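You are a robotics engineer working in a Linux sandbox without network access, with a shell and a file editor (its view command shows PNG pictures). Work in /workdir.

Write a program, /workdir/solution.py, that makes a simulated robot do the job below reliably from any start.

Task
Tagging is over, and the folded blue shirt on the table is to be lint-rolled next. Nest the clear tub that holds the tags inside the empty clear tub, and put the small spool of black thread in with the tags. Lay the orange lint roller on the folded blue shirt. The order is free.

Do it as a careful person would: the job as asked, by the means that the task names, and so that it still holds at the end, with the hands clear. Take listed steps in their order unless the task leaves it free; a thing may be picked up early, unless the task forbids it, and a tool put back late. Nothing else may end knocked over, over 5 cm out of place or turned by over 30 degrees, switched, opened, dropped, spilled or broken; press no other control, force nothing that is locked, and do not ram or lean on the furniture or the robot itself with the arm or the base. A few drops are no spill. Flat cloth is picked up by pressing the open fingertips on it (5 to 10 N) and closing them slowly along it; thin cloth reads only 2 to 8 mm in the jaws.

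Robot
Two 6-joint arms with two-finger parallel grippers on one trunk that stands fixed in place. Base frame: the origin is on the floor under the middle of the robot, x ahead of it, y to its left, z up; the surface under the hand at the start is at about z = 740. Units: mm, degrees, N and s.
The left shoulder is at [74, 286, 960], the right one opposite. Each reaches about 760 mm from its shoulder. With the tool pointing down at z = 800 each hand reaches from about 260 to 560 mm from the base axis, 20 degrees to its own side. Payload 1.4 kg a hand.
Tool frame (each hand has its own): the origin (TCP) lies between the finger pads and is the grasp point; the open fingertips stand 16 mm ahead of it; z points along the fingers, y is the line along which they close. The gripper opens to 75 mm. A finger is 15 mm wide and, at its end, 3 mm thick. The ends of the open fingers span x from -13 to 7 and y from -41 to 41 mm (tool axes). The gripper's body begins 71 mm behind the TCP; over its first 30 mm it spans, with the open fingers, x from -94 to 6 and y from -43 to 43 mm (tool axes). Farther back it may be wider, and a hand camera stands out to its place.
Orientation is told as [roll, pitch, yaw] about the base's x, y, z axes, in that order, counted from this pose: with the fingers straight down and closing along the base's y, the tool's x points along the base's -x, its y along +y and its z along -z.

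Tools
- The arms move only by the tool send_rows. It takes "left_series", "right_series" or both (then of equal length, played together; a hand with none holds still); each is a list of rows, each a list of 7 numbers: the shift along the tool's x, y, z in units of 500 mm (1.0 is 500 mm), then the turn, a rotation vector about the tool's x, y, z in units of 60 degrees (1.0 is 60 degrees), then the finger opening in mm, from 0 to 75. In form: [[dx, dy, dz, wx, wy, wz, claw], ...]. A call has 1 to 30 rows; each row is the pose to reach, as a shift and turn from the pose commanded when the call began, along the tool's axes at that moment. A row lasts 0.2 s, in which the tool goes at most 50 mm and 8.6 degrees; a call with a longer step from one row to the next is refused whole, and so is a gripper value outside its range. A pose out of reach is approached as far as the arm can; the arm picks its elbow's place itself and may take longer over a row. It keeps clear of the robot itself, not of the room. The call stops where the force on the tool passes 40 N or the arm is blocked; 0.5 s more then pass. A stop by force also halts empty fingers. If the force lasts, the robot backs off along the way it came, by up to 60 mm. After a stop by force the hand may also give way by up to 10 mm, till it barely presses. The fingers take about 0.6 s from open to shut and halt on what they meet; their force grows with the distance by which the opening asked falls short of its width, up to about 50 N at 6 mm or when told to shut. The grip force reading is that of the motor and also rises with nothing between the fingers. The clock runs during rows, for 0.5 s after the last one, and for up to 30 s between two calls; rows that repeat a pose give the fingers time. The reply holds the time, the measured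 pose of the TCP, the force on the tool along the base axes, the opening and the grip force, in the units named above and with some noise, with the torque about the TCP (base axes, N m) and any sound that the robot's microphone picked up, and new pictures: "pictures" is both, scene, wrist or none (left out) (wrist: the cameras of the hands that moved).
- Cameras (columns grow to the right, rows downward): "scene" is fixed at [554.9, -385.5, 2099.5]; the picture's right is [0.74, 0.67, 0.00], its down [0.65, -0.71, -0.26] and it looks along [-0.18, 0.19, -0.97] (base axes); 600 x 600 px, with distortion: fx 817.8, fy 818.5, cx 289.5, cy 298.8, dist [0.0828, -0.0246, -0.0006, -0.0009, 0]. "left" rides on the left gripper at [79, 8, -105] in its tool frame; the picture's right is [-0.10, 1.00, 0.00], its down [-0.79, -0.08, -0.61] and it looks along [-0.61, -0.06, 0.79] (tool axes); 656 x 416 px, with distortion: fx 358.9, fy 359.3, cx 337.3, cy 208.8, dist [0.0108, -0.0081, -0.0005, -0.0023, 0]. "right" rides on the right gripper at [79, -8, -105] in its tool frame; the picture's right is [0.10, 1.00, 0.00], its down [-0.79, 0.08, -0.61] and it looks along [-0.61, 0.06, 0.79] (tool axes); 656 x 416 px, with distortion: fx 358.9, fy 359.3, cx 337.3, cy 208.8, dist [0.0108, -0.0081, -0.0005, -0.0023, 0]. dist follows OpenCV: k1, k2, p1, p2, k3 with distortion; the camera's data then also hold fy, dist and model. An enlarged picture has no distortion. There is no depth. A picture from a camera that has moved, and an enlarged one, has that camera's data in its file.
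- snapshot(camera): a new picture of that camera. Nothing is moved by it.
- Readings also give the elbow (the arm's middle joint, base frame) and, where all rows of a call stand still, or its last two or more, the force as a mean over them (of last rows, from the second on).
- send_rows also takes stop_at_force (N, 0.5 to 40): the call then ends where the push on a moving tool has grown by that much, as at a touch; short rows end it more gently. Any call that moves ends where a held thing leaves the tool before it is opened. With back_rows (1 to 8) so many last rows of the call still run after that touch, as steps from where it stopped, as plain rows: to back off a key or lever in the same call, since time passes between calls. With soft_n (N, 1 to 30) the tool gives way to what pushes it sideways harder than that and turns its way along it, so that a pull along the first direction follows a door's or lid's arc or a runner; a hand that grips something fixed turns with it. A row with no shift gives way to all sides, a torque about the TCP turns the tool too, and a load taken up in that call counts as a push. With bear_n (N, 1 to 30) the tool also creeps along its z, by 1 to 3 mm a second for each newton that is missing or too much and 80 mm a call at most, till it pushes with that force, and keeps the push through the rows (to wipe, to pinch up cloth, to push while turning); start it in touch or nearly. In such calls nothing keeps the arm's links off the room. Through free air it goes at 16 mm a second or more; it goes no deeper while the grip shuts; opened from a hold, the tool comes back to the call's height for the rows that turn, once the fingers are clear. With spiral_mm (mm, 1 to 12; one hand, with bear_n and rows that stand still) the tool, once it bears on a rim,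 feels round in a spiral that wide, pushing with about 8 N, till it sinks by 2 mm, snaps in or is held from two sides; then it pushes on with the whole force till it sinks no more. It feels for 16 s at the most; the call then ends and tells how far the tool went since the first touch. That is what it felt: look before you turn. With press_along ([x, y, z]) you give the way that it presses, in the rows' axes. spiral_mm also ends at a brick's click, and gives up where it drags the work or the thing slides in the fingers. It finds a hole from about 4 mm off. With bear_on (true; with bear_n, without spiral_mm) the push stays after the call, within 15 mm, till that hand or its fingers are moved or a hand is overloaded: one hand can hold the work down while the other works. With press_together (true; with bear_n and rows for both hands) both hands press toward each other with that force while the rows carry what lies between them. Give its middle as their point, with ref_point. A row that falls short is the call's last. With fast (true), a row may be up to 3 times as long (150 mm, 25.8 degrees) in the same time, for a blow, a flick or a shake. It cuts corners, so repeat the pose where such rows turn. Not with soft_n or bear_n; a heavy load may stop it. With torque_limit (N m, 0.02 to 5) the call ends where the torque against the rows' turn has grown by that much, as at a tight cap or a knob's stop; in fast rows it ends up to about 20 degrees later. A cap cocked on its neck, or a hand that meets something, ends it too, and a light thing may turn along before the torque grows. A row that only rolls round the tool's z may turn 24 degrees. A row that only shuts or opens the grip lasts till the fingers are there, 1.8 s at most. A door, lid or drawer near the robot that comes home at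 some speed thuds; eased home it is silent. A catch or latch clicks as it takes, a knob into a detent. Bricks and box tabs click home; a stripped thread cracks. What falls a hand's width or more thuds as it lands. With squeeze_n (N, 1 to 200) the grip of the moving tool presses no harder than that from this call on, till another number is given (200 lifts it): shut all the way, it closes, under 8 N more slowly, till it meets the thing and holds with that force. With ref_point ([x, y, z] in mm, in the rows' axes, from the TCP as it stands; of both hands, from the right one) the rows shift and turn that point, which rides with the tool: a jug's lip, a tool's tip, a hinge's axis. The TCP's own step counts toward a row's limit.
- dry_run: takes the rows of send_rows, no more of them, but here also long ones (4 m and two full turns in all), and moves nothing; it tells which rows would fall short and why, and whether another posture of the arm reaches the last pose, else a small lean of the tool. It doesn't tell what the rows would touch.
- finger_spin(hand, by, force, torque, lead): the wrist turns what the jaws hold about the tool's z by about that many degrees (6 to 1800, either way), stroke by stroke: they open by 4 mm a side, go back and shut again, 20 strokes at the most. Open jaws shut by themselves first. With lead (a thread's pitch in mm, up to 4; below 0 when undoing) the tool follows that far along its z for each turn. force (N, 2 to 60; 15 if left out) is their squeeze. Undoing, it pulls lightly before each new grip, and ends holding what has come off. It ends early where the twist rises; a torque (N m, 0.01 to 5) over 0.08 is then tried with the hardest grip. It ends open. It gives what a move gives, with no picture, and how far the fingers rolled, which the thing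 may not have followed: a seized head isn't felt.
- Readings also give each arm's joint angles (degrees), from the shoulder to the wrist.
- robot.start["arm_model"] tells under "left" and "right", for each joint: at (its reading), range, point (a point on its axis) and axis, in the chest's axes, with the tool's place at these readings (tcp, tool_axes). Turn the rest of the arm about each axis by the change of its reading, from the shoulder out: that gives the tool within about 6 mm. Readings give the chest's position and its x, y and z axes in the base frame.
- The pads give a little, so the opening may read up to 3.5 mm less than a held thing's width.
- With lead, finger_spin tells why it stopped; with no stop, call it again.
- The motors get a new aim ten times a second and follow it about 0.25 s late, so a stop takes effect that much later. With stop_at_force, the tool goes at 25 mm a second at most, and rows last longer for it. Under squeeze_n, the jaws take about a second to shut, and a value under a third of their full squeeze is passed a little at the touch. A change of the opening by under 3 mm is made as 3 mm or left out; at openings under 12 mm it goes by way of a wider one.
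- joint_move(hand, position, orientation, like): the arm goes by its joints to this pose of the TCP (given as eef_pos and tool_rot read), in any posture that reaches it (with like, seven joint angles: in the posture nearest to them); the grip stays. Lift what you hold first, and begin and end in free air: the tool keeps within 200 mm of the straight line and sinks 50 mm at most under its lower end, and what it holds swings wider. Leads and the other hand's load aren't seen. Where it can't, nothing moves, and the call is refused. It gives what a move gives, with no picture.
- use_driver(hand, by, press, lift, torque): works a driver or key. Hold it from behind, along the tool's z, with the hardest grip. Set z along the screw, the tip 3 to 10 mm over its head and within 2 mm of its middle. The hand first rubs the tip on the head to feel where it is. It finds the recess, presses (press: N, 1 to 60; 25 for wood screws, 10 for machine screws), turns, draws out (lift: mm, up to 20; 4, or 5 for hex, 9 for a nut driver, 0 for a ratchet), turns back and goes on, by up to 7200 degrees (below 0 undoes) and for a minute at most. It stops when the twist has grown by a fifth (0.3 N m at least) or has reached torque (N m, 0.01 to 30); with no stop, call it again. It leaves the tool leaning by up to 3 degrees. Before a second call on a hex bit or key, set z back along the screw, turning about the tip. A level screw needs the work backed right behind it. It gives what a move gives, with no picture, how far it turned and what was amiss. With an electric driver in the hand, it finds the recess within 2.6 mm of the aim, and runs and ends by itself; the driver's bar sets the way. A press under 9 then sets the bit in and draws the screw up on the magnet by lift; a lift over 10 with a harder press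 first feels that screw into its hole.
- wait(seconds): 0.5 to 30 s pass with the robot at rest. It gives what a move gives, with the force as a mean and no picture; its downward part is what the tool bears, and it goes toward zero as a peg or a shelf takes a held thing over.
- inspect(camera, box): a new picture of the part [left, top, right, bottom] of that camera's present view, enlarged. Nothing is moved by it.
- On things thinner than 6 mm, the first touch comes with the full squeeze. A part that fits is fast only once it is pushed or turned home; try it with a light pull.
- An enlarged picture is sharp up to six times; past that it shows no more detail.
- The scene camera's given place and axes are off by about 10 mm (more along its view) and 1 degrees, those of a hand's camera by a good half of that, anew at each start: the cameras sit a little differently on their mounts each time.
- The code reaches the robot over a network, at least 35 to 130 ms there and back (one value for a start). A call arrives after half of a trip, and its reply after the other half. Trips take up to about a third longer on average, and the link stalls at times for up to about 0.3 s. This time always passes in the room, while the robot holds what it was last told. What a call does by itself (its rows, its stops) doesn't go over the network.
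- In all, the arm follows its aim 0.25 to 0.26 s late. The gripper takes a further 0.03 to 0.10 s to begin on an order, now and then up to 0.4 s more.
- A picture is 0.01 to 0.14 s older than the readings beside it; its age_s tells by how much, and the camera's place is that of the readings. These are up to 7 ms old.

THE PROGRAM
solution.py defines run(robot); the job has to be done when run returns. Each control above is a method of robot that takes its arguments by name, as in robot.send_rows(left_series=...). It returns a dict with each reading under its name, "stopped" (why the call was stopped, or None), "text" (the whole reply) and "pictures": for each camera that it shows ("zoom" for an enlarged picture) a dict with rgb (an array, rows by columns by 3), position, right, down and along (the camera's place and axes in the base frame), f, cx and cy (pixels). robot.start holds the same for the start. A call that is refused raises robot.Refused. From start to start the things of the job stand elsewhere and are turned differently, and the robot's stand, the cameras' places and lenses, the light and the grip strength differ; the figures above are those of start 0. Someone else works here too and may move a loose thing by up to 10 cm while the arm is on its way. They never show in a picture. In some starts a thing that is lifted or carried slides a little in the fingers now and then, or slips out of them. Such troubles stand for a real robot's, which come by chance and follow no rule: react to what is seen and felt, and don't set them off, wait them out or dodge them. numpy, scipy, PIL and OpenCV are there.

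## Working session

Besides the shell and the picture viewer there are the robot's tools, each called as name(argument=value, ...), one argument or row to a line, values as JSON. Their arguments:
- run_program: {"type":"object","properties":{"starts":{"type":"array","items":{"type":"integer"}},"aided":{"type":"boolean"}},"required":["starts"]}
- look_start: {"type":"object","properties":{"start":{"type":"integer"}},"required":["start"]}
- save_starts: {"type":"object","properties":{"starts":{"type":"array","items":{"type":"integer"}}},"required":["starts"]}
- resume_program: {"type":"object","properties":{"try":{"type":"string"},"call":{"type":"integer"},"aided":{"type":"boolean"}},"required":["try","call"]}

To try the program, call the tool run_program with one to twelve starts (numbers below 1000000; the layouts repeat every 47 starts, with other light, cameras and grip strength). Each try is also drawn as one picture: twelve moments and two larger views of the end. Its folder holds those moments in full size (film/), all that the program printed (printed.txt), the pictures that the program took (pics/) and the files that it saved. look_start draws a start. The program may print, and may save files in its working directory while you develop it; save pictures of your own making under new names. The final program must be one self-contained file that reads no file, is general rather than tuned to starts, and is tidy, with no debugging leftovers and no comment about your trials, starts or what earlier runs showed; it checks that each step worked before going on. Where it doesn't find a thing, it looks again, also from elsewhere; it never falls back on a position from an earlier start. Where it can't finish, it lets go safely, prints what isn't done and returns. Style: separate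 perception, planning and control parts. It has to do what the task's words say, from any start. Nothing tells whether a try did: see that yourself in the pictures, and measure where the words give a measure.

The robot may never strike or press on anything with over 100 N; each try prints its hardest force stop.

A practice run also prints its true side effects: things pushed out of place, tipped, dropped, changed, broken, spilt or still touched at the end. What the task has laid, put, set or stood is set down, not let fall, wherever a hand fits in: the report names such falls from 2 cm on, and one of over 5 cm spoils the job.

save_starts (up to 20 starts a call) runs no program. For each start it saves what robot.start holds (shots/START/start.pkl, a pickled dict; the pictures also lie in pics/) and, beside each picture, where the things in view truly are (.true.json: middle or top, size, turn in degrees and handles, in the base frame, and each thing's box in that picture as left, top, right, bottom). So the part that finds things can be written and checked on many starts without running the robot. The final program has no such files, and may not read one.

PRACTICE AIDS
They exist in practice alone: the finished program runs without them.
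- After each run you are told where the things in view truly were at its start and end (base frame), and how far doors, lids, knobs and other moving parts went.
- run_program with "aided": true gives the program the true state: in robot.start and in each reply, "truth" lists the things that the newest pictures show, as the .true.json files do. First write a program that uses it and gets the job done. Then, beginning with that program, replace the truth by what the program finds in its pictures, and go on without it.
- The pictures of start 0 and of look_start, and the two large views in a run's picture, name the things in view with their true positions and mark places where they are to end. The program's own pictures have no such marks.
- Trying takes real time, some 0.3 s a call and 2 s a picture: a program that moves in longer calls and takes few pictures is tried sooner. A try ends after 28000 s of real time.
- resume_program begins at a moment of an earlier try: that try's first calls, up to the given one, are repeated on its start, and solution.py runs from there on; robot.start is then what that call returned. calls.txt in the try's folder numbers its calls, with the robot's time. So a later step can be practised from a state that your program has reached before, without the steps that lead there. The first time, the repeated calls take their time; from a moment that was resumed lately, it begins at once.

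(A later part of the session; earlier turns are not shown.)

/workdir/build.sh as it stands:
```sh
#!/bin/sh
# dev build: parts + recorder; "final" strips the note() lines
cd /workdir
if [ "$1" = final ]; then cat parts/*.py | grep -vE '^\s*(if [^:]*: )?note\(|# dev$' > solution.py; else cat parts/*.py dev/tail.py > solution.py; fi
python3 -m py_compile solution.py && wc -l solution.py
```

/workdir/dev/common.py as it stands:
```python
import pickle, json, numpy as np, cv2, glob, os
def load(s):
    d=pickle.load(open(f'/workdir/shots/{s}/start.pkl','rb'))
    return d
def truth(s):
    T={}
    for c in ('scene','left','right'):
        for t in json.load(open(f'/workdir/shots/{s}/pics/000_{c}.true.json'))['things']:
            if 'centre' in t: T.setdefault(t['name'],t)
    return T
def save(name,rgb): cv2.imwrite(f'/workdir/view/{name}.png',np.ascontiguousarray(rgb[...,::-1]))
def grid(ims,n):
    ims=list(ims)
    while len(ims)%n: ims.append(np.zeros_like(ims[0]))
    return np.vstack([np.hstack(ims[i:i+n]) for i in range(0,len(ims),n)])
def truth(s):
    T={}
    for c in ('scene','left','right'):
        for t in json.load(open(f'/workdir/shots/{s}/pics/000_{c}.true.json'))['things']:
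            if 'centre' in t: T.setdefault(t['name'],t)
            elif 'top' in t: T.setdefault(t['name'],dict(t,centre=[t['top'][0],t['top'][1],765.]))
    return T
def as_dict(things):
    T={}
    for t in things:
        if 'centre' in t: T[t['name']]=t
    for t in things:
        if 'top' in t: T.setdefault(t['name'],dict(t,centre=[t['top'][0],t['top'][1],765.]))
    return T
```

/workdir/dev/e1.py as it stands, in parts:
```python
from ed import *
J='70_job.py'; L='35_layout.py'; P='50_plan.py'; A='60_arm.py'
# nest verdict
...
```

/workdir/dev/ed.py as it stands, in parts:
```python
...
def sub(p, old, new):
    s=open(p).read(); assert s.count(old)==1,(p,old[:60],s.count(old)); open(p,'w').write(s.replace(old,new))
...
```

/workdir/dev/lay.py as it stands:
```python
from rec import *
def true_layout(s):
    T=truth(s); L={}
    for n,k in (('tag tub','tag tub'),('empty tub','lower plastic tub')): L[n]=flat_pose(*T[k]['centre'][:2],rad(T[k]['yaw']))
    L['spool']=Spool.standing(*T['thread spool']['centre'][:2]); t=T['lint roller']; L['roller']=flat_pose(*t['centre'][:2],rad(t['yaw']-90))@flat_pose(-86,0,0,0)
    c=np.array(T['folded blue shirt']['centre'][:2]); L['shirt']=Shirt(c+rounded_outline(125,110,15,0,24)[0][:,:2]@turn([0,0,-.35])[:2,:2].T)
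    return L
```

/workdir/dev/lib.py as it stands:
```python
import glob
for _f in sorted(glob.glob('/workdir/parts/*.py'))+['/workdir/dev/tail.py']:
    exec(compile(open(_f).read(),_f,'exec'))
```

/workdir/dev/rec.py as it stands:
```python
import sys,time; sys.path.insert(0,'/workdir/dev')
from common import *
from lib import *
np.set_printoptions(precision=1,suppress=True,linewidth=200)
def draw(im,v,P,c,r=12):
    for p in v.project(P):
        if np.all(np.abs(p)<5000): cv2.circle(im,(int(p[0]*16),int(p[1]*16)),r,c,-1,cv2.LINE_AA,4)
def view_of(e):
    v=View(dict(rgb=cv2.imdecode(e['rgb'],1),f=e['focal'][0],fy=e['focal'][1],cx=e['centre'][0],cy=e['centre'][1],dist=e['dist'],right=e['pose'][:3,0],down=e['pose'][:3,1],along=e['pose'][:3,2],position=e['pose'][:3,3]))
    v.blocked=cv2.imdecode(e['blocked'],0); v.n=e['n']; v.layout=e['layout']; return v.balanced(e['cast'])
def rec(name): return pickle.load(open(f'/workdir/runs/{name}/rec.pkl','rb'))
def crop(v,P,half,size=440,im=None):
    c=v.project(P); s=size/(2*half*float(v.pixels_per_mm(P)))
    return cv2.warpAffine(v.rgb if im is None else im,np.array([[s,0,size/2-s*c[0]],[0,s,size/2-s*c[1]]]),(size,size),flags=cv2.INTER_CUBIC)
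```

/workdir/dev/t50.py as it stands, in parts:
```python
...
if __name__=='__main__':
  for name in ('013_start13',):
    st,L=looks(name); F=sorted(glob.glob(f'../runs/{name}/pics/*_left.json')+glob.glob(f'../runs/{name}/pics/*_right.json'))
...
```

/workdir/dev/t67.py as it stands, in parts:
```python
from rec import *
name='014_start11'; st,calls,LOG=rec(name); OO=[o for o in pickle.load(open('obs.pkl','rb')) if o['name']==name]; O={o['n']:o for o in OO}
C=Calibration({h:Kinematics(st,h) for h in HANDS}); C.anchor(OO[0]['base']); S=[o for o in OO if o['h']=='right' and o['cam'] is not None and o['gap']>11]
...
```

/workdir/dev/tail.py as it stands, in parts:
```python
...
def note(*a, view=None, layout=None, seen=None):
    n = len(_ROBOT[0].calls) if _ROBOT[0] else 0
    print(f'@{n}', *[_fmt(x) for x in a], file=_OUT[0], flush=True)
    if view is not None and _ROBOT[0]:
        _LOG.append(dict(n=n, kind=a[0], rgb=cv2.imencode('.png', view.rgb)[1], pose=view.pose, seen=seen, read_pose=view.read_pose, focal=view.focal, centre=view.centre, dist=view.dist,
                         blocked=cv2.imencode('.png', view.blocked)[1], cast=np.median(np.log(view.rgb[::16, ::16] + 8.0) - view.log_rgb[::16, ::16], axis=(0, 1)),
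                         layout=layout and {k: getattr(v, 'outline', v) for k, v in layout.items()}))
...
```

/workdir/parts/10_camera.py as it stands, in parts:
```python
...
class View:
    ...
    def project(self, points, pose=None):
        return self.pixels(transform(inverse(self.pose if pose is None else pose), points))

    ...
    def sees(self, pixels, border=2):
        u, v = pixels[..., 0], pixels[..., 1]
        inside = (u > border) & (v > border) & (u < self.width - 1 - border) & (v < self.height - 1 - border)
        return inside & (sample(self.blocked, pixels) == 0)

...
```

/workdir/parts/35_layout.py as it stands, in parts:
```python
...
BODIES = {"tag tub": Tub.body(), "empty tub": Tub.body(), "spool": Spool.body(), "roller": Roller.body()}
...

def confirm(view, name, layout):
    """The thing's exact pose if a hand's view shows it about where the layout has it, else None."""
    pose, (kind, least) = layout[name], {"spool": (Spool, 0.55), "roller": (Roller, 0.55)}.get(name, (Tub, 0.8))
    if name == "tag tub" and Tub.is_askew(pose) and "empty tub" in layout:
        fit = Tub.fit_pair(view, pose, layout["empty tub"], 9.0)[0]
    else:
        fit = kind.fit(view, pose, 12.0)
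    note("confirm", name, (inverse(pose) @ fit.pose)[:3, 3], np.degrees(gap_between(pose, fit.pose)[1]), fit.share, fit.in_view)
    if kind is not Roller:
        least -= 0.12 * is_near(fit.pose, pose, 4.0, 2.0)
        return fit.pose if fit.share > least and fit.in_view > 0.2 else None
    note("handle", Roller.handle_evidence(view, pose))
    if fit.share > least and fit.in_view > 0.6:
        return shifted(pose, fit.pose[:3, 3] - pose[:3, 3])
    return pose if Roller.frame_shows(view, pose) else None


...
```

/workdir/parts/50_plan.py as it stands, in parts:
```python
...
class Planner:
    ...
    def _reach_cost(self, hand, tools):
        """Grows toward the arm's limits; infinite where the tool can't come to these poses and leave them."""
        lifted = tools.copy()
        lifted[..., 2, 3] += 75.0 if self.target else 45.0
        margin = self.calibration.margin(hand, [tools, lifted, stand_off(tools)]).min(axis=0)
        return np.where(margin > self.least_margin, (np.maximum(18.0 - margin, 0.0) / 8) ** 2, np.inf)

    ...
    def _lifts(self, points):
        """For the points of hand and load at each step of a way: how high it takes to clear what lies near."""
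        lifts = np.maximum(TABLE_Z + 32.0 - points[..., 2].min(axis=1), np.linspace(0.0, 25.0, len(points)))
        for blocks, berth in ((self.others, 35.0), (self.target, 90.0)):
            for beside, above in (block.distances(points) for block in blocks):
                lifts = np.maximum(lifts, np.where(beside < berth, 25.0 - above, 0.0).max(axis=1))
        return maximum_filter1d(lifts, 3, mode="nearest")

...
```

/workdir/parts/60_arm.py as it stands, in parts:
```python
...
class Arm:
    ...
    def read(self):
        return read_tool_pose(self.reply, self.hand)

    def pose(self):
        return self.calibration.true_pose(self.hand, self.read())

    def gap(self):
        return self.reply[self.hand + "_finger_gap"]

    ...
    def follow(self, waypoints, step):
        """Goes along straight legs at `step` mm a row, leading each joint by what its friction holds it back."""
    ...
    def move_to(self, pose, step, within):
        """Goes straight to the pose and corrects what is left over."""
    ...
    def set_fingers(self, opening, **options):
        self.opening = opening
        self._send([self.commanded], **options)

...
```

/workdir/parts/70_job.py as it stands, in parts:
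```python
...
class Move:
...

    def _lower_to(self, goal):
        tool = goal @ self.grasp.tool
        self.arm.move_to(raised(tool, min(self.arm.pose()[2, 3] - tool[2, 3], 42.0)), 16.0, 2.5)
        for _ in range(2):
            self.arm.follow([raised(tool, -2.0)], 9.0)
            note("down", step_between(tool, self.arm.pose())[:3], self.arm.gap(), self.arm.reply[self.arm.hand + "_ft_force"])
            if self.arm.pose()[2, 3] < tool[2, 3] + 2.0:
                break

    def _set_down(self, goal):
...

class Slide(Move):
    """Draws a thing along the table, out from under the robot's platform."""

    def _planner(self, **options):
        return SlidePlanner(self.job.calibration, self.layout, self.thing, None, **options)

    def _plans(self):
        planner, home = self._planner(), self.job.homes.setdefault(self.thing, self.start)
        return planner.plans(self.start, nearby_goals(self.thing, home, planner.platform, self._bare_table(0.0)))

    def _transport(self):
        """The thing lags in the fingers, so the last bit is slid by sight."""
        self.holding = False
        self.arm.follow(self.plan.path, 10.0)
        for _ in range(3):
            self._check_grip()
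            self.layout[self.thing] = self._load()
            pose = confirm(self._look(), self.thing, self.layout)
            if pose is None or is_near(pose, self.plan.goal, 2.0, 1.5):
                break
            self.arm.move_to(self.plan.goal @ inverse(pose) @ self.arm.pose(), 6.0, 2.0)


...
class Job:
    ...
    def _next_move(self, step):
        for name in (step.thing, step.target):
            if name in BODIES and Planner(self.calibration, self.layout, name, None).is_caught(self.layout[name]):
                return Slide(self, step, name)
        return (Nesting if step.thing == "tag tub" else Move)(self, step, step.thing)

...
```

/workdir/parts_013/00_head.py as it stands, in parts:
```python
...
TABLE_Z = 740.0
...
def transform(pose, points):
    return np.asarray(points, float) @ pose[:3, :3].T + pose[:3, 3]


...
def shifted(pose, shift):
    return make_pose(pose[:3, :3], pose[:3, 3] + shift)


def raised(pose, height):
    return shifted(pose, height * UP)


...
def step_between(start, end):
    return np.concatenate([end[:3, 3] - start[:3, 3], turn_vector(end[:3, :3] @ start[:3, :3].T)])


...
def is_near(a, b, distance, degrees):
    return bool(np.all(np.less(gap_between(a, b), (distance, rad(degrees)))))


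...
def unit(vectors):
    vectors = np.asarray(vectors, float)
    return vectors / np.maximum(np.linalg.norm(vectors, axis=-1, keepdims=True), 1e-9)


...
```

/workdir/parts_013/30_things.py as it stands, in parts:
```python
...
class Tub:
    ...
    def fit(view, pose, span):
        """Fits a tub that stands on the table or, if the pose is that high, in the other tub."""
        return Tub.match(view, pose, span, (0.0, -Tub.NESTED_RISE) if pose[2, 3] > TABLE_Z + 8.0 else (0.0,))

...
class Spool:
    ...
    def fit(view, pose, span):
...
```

View /workdir/view/a.png

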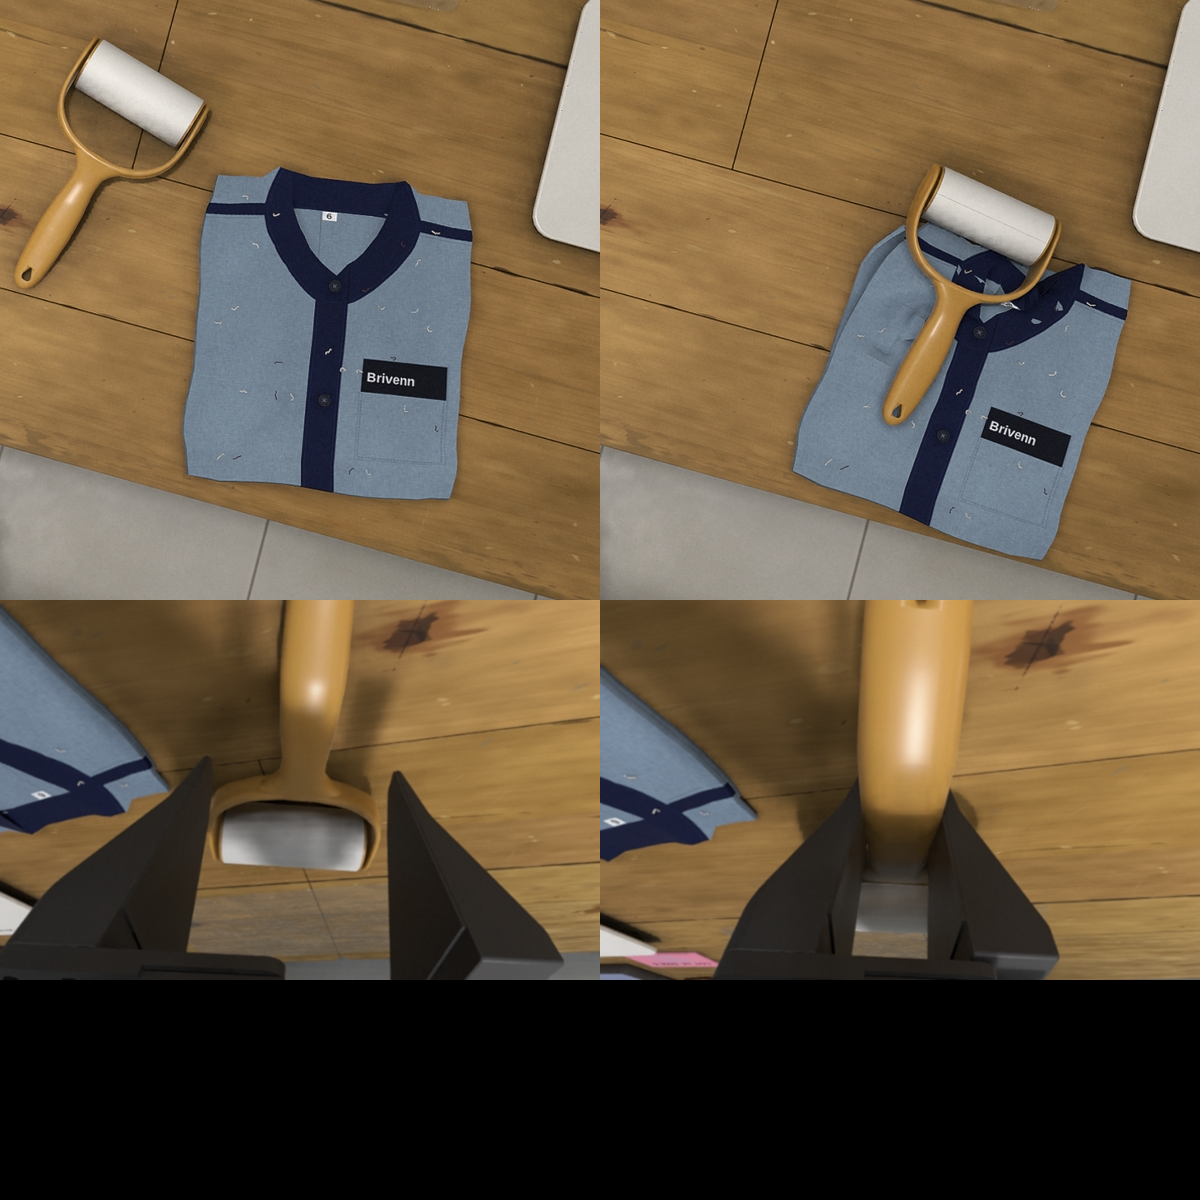

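```bash
cd /workdir/dev && python3 - <<'E'
from rec import *
import re
ims=[]
for name in ['014_start20','013_start17','014_start19','014_start21','014_start18','014_start6','014_start11','013_start15','013_start13','013_start8','013_start38']:
    L=open(f'../runs/{name}/log.txt').read().split('\n')
    st,calls,LOG=rec(name)
    ns=[]
    inroller=False
    for i,l in enumerate(L):
        if ' plan ' in l: inroller=' plan roller' in l; pl=l
        if inroller and ' look ' in l and ' gap ' in L[i-1]: ns.append(int(l.split()[0][1:])); print(name,pl[:110]); 
        if inroller and ' down ' in l: print('    ',l)
    for e in LOG:
        if e['n'] in ns and e['kind']=='look': ims.append(cv2.putText(cv2.resize(view_of(e).rgb,(492,312)),'%s %d'%(name,e['n']),(5,15),0,.5,(255,255,0)))
save('a',grid(ims,3))
E
```

```text
014_start20 @91 plan roller right Move False 0.68 26.0 tilt 12.0 [506.5 -167.0 766.5] [542.3 -425.4 744.0] (799.0 799.0 79
     @108 down [24.4 -6.1 12.8] 24.8 (-0.90 2.10 5.3)
     @109 down [24.2 -6.0 10.6] 24.8 (-0.60 1.60 6.6)
014_start20 @122 plan roller right Move False 1.86 26.0 tilt 12.0 [462.3 -408.6 766.5] [478.8 -406.7 744.0] (799.0 799.0 7
     @141 down [3.1 3.1 1.5] 24.8 (-1.00 -0.10 3.6)
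013_start17 @87 plan roller right Move False 0.67 26.0 tilt 12.0 [518.9 -318.1 766.5] [539.4 -547.5 744.0] (799.0 799.0 79
     @102 down [16.1 -8.5 9.1] 25.1 (-1.60 0.60 4.9)
     @103 down [15.1 -7.7 6.2] 25.1 (-0.80 1.60 4.9)
014_start19 @92 plan roller right Move False 2.20 26.0 tilt 33.0 [636.5 -140.7 776.4] [390.2 -561.9 744.0] (808.0 809.0 80
     @111 down [0.6 -3.1 7.9] 26.3 (0.70 0.20 5.7)
     @112 down [-0.1 -4.5 7.1] 26.3 (0.60 0.60 8.4)
014_start21 @90 plan roller right Move False 3.4 26.0 tilt 45.3 [653.2 -25.5 774.6] [385.1 -503.2 744.0] (807.0 807.0 807.
     @109 down [-5.1 -1.5 -0.2] 27.8 (-2.10 1.00 3.5)
014_start18 @107 plan roller right Move False 3.5 26.0 tilt 45.3 [674.0 -53.6 774.6] [372.5 -493.3 744.0] (807.0 807.0 807
     @125 down [-2.6 -5.6 3.9] 26.2 (-1.50 0.30 3.3)
     @126 down [0.0 -3.3 0.8] 26.0 (-2.20 0.00 2.90)
014_start6 @170 plan roller right Move False 0.45 26.0 tilt 0.00 [511.3 -252.0 768.4] [307.0 -547.0 744.0] (800.0 801.0 8
     @187 down [-0.7 -1.1 -1.2] 25.3 (-1.10 0.70 2.10)
014_start11 @129 plan roller right Move False 0.71 26.0 tilt 22.0 [614.0 -156.8 769.0] [372.5 -594.9 744.0] (801.0 801.0 8
     @148 down [-1.9 -1.2 -0.5] 25.8 (-1.20 0.80 3.4)
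013_start15 @78 plan roller right Move False 0.69 26.0 tilt 12.0 [483.6 -252.5 766.5] [582.2 -495.5 744.0] (799.0 799.0 79
     @93 down [-1.7 -0.1 -2.5] 24.9 (-4.1 1.90 0.90)
013_start13 @86 plan roller right Move False 0.67 26.0 tilt 12.0 [533.8 -187.0 766.5] [536.3 -440.7 744.0] (799.0 799.0 79
     @105 down [-1.5 -1.7 -3.5] 25.0 (-1.30 -0.40 1.00)
013_start8 @81 plan roller right Move False 2.90 26.0 tilt 44.0 [664.9 -67.5 776.4] [401.0 -534.7 744.0] (808.0 809.0 809
     @96 down [-3.8 0.5 -2.0] 26.1 (0.20 0.70 1.80)
013_start38 @80 plan roller right Move False 6.5 5.0 tilt 32.0 [650.6 -231.8 780.1] [356.7 -540.5 744.0] (812.0 812.0 812.
     @98 down [0.6 0.0 -1.4] 5.5 (-0.40 -0.10 3.1)
```

View /workdir/view/a.png

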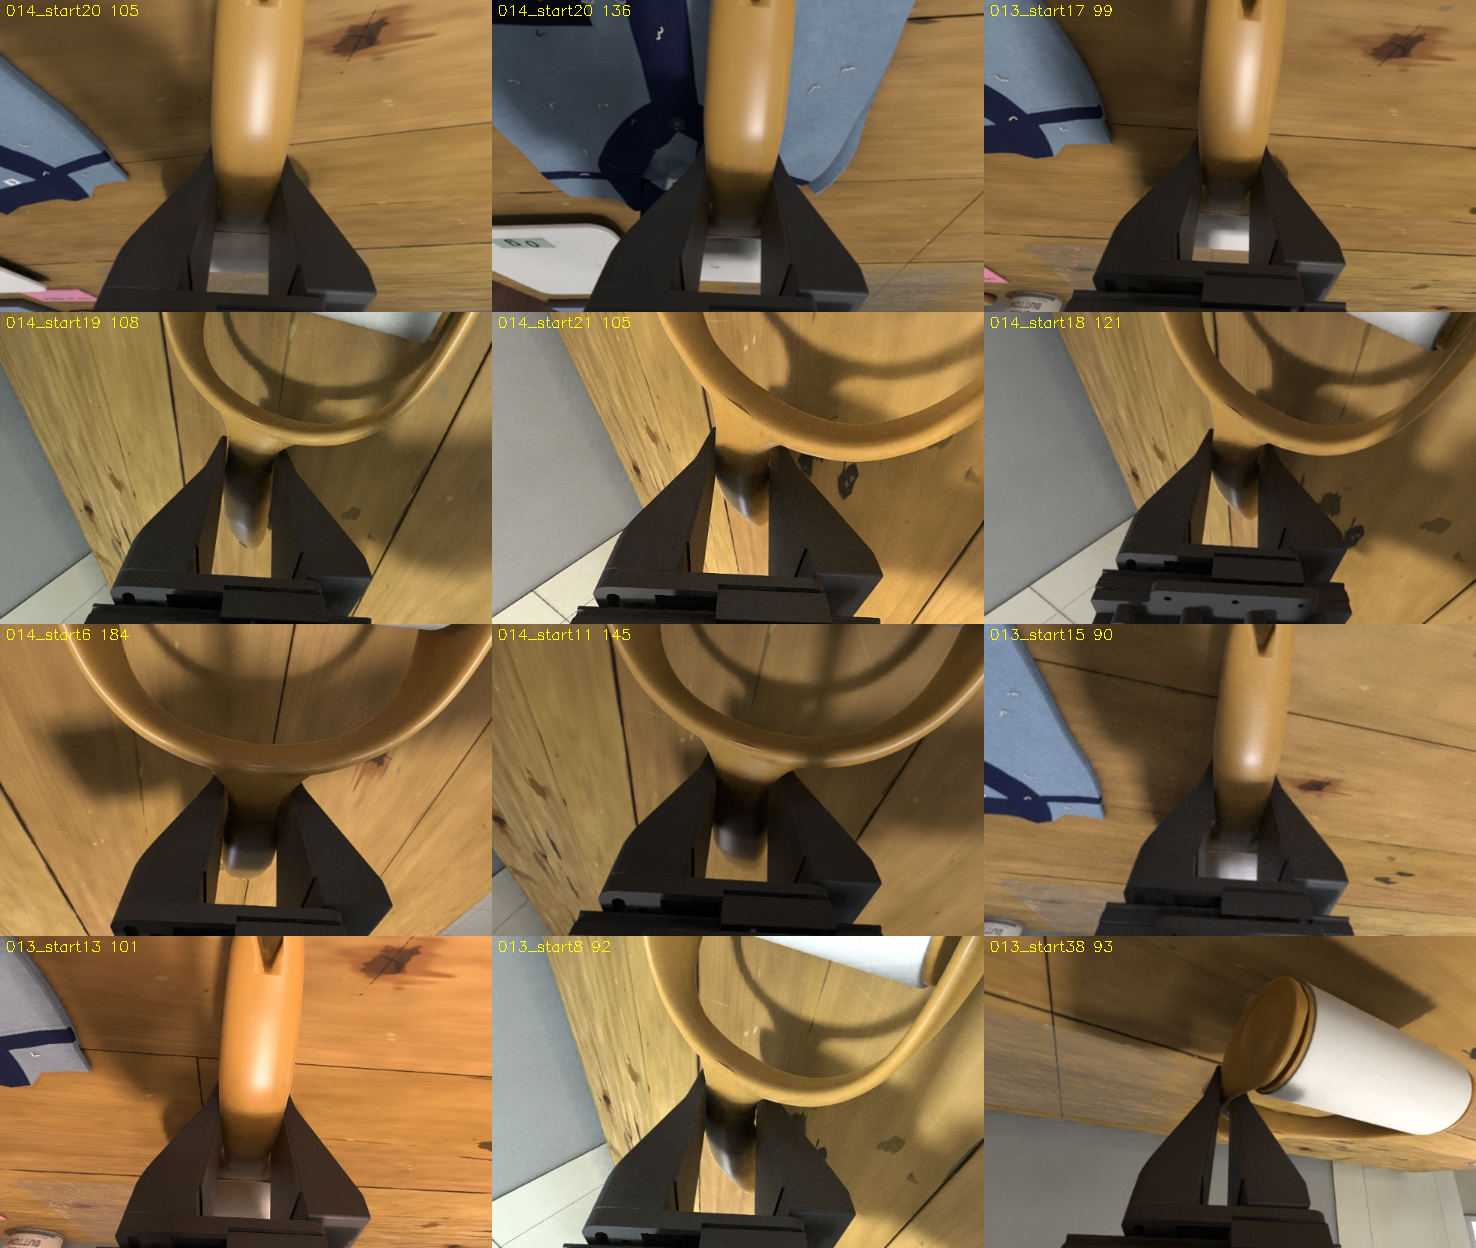

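```bash
cd /workdir/dev && cat ed.py t15.py && python3 - <<'E'
from ed import *
sub('50_plan','''        lifts = np.maximum(TABLE_Z + 32.0 - points[..., 2].min(axis=1), np.linspace(0.0, 25.0, len(points)))
''','''        floor = TABLE_Z + (52.0 if self.name == "roller" else 32.0)
        lifts = np.maximum(floor - points[..., 2].min(axis=1), np.linspace(0.0, 25.0, len(points)))
''')
sub('50_plan','''        """For the points of hand and load at each step of a way: how high it takes to clear what lies near."""
''','''        """For the points of hand and load at each step of a way: how high it takes to clear what lies near.

        The roller goes higher than the rest, as its roll may droop.
        """
''')
sub('50_plan','75.0 if self.target else 45.0','75.0 if self.target else 52.0')
sub('35_layout','''    if kind is not Roller:
        least -= 0.12 * is_near(fit.pose, pose, 4.0, 2.0)
        return fit.pose if fit.share > least and fit.in_view > 0.2 else None
''','''    if kind is not Roller:
        least -= 0.12 * is_near(fit.pose, pose, 4.0, 2.0)
        return across_sight(view, name, pose, fit.pose) if fit.share > least and fit.in_view > 0.2 else None
''')
sub('35_layout','''def confirm(view, name, layout):
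''','''def across_sight(view, name, known, seen):
    """The seen pose without its shift along the line of sight, which a small error in the camera's height makes large."""
    points = transform(seen, BODIES[name])
    shown = view.sees(view.project(points))
    sight = unit(np.average(points, axis=0, weights=shown + 0.01) - view.pose[:3, 3])
    note("sight", np.degrees(np.arcsin(-sight[2])), (seen - known)[:3, 3] @ sight * sight)
    return shifted(seen, (known - seen)[:3, 3] @ sight * sight * [1.0, 1.0, 0.0])


def confirm(view, name, layout):
''')
sub('70_job','''class Slide(Move):
''','''class Laying(Move):
    """The roller may droop in the fingers. If its roll lands early, the grip is eased so that it can level out."""

    def _lower_to(self, goal):
        tool = goal @ self.grasp.tool
        for height in (45.0, 30.0, 20.0, 10.0, 2.0):
            aim = raised(tool, min(self.arm.pose()[2, 3] - tool[2, 3], height))
            self.arm.follow([aim], 9.0)
            note("lay", height, step_between(aim, self.arm.pose())[:3], self.arm.reply[self.arm.hand + "_ft_force"])
            if not is_near(self.arm.pose(), aim, 6.0, 3.0):
                self.arm.set_fingers(0.0, squeeze_n=5.0)
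                break
        self._come_down(tool)


class Slide(Move):
''')
sub('70_job','''    def _lower_to(self, goal):
        tool = goal @ self.grasp.tool
        self.arm.move_to(raised(tool, min(self.arm.pose()[2, 3] - tool[2, 3], 42.0)), 16.0, 2.5)
        for _ in range(2):
            self.arm.follow([raised(tool, -2.0)], 9.0)
            note("down", step_between(tool, self.arm.pose())[:3], self.arm.gap(), self.arm.reply[self.arm.hand + "_ft_force"])
            if self.arm.pose()[2, 3] < tool[2, 3] + 2.0:
                break
''','''    def _come_down(self, tool):
        for _ in range(2):
            self.arm.follow([raised(tool, -2.0)], 9.0)
            note("down", step_between(tool, self.arm.pose())[:3], self.arm.gap(), self.arm.reply[self.arm.hand + "_ft_force"])
            if self.arm.pose()[2, 3] < tool[2, 3] + 2.0:
                break

    def _lower_to(self, goal):
        tool = goal @ self.grasp.tool
        self.arm.move_to(raised(tool, min(self.arm.pose()[2, 3] - tool[2, 3], 42.0)), 16.0, 2.5)
        self._come_down(tool)
''')
sub('70_job','''(Nesting if step.thing == "tag tub" else Move)(self, step, step.thing)''','''{"spool": Move, "tag tub": Nesting, "roller": Laying}[step.thing](self, step, step.thing)''')
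E
cd .. && ./build.sh && cd dev && time python3 t15.py 2>&1 | grep -i roller | cut -c1-160
```

```text
import os; os.chdir('/workdir/parts')
def sub(p, old, new):
    s=open(p).read(); assert s.count(old)==1,(p,old[:60],s.count(old)); open(p,'w').write(s.replace(old,new))
def between(p,a,b,new):
    s=open(p).read(); assert s.count(a)==1,(p,a[:60],s.count(a)); i=s.index(a); j=s.index(b,i) if b else len(s); open(p,'w').write(s[:i]+new+s[j:])
from lay import *
import sys
for s in ([int(a) for a in sys.argv[1:]] or range(40)):
    st=load(s); C=Calibration({h:Kinematics(st,h) for h in HANDS}); L=true_layout(s); line=f'{s:2d}'; t=time.time()
    for S in STEPS:
        n,tg=S.thing,S.target
        if tg in BODIES and Planner(C,L,tg,None).is_caught(L[tg]):
            P=SlidePlanner(C,L,tg,None); p=next(P.plans(L[tg],nearby_goals(tg,L[tg],P.platform,lambda x:np.ones(len(x),bool))),None)
            print('slide',p and (p.hand,p.cost,p.goal[:3,3]-L[tg][:3,3],np.degrees(gap_between(p.goal,L[tg])[1]),clearance(transform(p.goal,BODIES[tg]),P.platform),p.path[0][:3,3]))
            L[tg]=p.goal
        P=Planner(C,L,n,tg); p=next(P.plans(L[n],S.goals(L)),None)
        if p is None: line+=f' | {n[:3]} NONE {L[n][:2,3].round()} {np.degrees(yaw_of(L[n])):.0f}'; continue
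        T0=L[n]@p.grasp.tool; T1=p.goal@p.grasp.tool
        line+=f' | {n[:3]} {p.hand[0]} c{p.cost:4.1f} w{p.grasp.width:2.0f} tilt{np.degrees(np.arccos(min(1,-T0[2,2]))):3.0f} m{C.margin(p.hand,T0):3.0f}{C.margin(p.hand,T1):3.0f} z{max(q[2,3] for q in p.path)-T0[2,3]:4.0f}'
        L[n]=p.goal
    if 'NONE' in line or s in (1,2,3,4,7,9,10,12,14,16,26,31,37,38) or sys.argv[1:]: print(line,'%.1fs'%(time.time()-t))
2435 solution.pyTraceback (most recent call last):
  File "<stdin>", line 2, in <module>
  File "/workdir/dev/ed.py", line 3, in sub
    s=open(p).read(); assert s.count(old)==1,(p,old[:60],s.count(old)); open(p,'w').write(s.replace(old,new))
      ~~~~^^^
FileNotFoundError: [Errno 2] No such file or directory: '50_plan'

real	0m48.776s
user	0m48.800s
sys	0m0.088s
```

```bash
cd /workdir/dev && cat > ed.py <<'E'
import os; os.chdir('/workdir/parts')
def _p(p): return p if p.endswith('.py') else p+'.py'
def sub(p, old, new):
    p=_p(p); s=open(p).read(); assert s.count(old)==1,(p,old[:60],s.count(old)); open(p,'w').write(s.replace(old,new))
def between(p,a,b,new):
    p=_p(p); s=open(p).read(); assert s.count(a)==1,(p,a[:60],s.count(a)); i=s.index(a); j=s.index(b,i) if b else len(s); open(p,'w').write(s[:i]+new+s[j:])
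E
python3 - <<'E'
from ed import *
sub('50_plan','''        lifts = np.maximum(TABLE_Z + 32.0 - points[..., 2].min(axis=1), np.linspace(0.0, 25.0, len(points)))
''','''        floor = TABLE_Z + (52.0 if self.name == "roller" else 32.0)
        lifts = np.maximum(floor - points[..., 2].min(axis=1), np.linspace(0.0, 25.0, len(points)))
''')
sub('50_plan','''        """For the points of hand and load at each step of a way: how high it takes to clear what lies near."""
''','''        """For the points of hand and load at each step of a way: how high it takes to clear what lies near.

        The roller goes higher than the rest, as its roll may droop.
        """
''')
sub('50_plan','75.0 if self.target else 45.0','75.0 if self.target else 52.0')
sub('35_layout','''    if kind is not Roller:
        least -= 0.12 * is_near(fit.pose, pose, 4.0, 2.0)
        return fit.pose if fit.share > least and fit.in_view > 0.2 else None
''','''    if kind is not Roller:
        least -= 0.12 * is_near(fit.pose, pose, 4.0, 2.0)
        return across_sight(view, name, pose, fit.pose) if fit.share > least and fit.in_view > 0.2 else None
''')
sub('35_layout','''def confirm(view, name, layout):
''','''def across_sight(view, name, known, seen):
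    """The seen pose without its shift along the line of sight, which a small error in the camera's height makes large."""
    points = transform(seen, BODIES[name])
    shown = view.sees(view.project(points))
    sight = unit(np.average(points, axis=0, weights=shown + 0.01) - view.pose[:3, 3])
    note("sight", np.degrees(np.arcsin(-sight[2])), (seen - known)[:3, 3] @ sight * sight)
    return shifted(seen, (known - seen)[:3, 3] @ sight * sight * [1.0, 1.0, 0.0])


def confirm(view, name, layout):
''')
sub('70_job','''class Slide(Move):
''','''class Laying(Move):
    """The roller may droop in the fingers. If its roll lands early, the grip is eased so that it can level out."""

    def _lower_to(self, goal):
        tool = goal @ self.grasp.tool
        for height in (45.0, 30.0, 20.0, 10.0, 2.0):
            aim = raised(tool, min(self.arm.pose()[2, 3] - tool[2, 3], height))
            self.arm.follow([aim], 9.0)
            note("lay", height, step_between(aim, self.arm.pose())[:3], self.arm.reply[self.arm.hand + "_ft_force"])
            if not is_near(self.arm.pose(), aim, 6.0, 3.0):
                self.arm.set_fingers(0.0, squeeze_n=5.0)
                break
        self._come_down(tool)


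class Slide(Move):
''')
sub('70_job','''    def _lower_to(self, goal):
        tool = goal @ self.grasp.tool
        self.arm.move_to(raised(tool, min(self.arm.pose()[2, 3] - tool[2, 3], 42.0)), 16.0, 2.5)
        for _ in range(2):
            self.arm.follow([raised(tool, -2.0)], 9.0)
            note("down", step_between(tool, self.arm.pose())[:3], self.arm.gap(), self.arm.reply[self.arm.hand + "_ft_force"])
            if self.arm.pose()[2, 3] < tool[2, 3] + 2.0:
                break
''','''    def _come_down(self, tool):
        for _ in range(2):
            self.arm.follow([raised(tool, -2.0)], 9.0)
            note("down", step_between(tool, self.arm.pose())[:3], self.arm.gap(), self.arm.reply[self.arm.hand + "_ft_force"])
            if self.arm.pose()[2, 3] < tool[2, 3] + 2.0:
                break

    def _lower_to(self, goal):
        tool = goal @ self.grasp.tool
        self.arm.move_to(raised(tool, min(self.arm.pose()[2, 3] - tool[2, 3], 42.0)), 16.0, 2.5)
        self._come_down(tool)
''')
sub('70_job','''(Nesting if step.thing == "tag tub" else Move)(self, step, step.thing)''','''{"spool": Move, "tag tub": Nesting, "roller": Laying}[step.thing](self, step, step.thing)''')
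E
cd .. && ./build.sh && cd dev && time python3 t15.py 2>&1 | cut -c1-160
```

```text
2466 solution.py
 1 | spo r c 0.2 w28 tilt  8 m 30 19 z  77 | tag l c 7.0 w 6 tilt 34 m 71 30 z  76 | rol r c 2.3 w26 tilt 24 m 38 73 z  52 1.3s
 2 | spo l c 0.0 w28 tilt  0 m 54 48 z  77 | tag l c 0.0 w 6 tilt 13 m 55 44 z  77 | rol l c 3.9 w26 tilt 37 m 53 24 z  52 1.6s
slide ('left', np.float64(4.794109453930005), array([32., 28.,  0.]), np.float64(25.0), np.float64(12.477981278628494), array([228.5, 488.3, 788.1]))
 3 | spo l c 0.0 w28 tilt  0 m 33 54 z  77 | tag l c 0.0 w 6 tilt 13 m 32 24 z  76 | rol l c 3.9 w26 tilt 37 m 39 21 z  52 3.7s
 4 | spo r c 3.2 w28 tilt  8 m  4 22 z  78 | tag l c 0.2 w 6 tilt 13 m 56 47 z  77 | rol r c 7.0 w 5 tilt 24 m 31 36 z  52 0.7s
 7 | spo r c 0.0 w28 tilt  0 m 48 40 z  77 | tag r c 0.6 w 6 tilt 15 m 44 14 z  77 | rol r c 8.2 w 5 tilt 40 m 42 41 z  52 0.8s
 9 | spo r c 0.0 w28 tilt  0 m 56 39 z  77 | tag l c 4.3 w 6 tilt 42 m 60 34 z  77 | rol r c 1.8 w26 tilt 12 m 54 57 z  52 1.2s
10 | spo r c 0.0 w28 tilt  0 m 54 31 z  77 | tag l c 1.1 w 6 tilt 15 m 40 56 z  76 | rol NONE [612. -28.] 25 0.9s
12 | spo r c 0.0 w28 tilt  0 m 48 55 z  77 | tag r c 0.4 w 6 tilt 13 m 45 34 z  76 | rol r c 3.6 w26 tilt 33 m 21 57 z  52 0.8s
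14 | spo r c 0.0 w28 tilt  0 m 32 36 z  77 | tag l c 7.8 w 6 tilt 42 m 73 38 z  76 | rol r c 5.0 w26 tilt 44 m 13 48 z  52 0.7s
16 | spo r c 0.0 w28 tilt  0 m 56 38 z  77 | tag l c 3.5 w 6 tilt 15 m  5 26 z  76 | rol r c 4.9 w26 tilt 45 m 22 52 z  52 0.9s
26 | spo r c 0.0 w28 tilt  0 m 55 32 z  77 | tag l c 0.7 w 6 tilt 15 m 42 21 z  76 | rol r c 8.1 w 5 tilt 40 m 27 35 z  52 0.8s
31 | spo l c 0.0 w28 tilt  0 m 45 53 z  77 | tag l c 0.0 w 6 tilt 13 m 50 51 z  77 | rol l c 5.3 w26 tilt 47 m 58 17 z  52 1.2s
37 | spo r c 0.0 w28 tilt  0 m 49 44 z  77 | tag l c 0.3 w 6 tilt 13 m 53 31 z  77 | rol r c 7.3 w 5 tilt 24 m 22 36 z  52 0.9s
38 | spo r c 0.0 w28 tilt  0 m 54 35 z  77 | tag l c 4.3 w 6 tilt 42 m 63 37 z  76 | rol r c 8.0 w 5 tilt 40 m 27 55 z  52 0.8s
real	0m48.981s
user	0m49.066s
sys	0m0.082s
```

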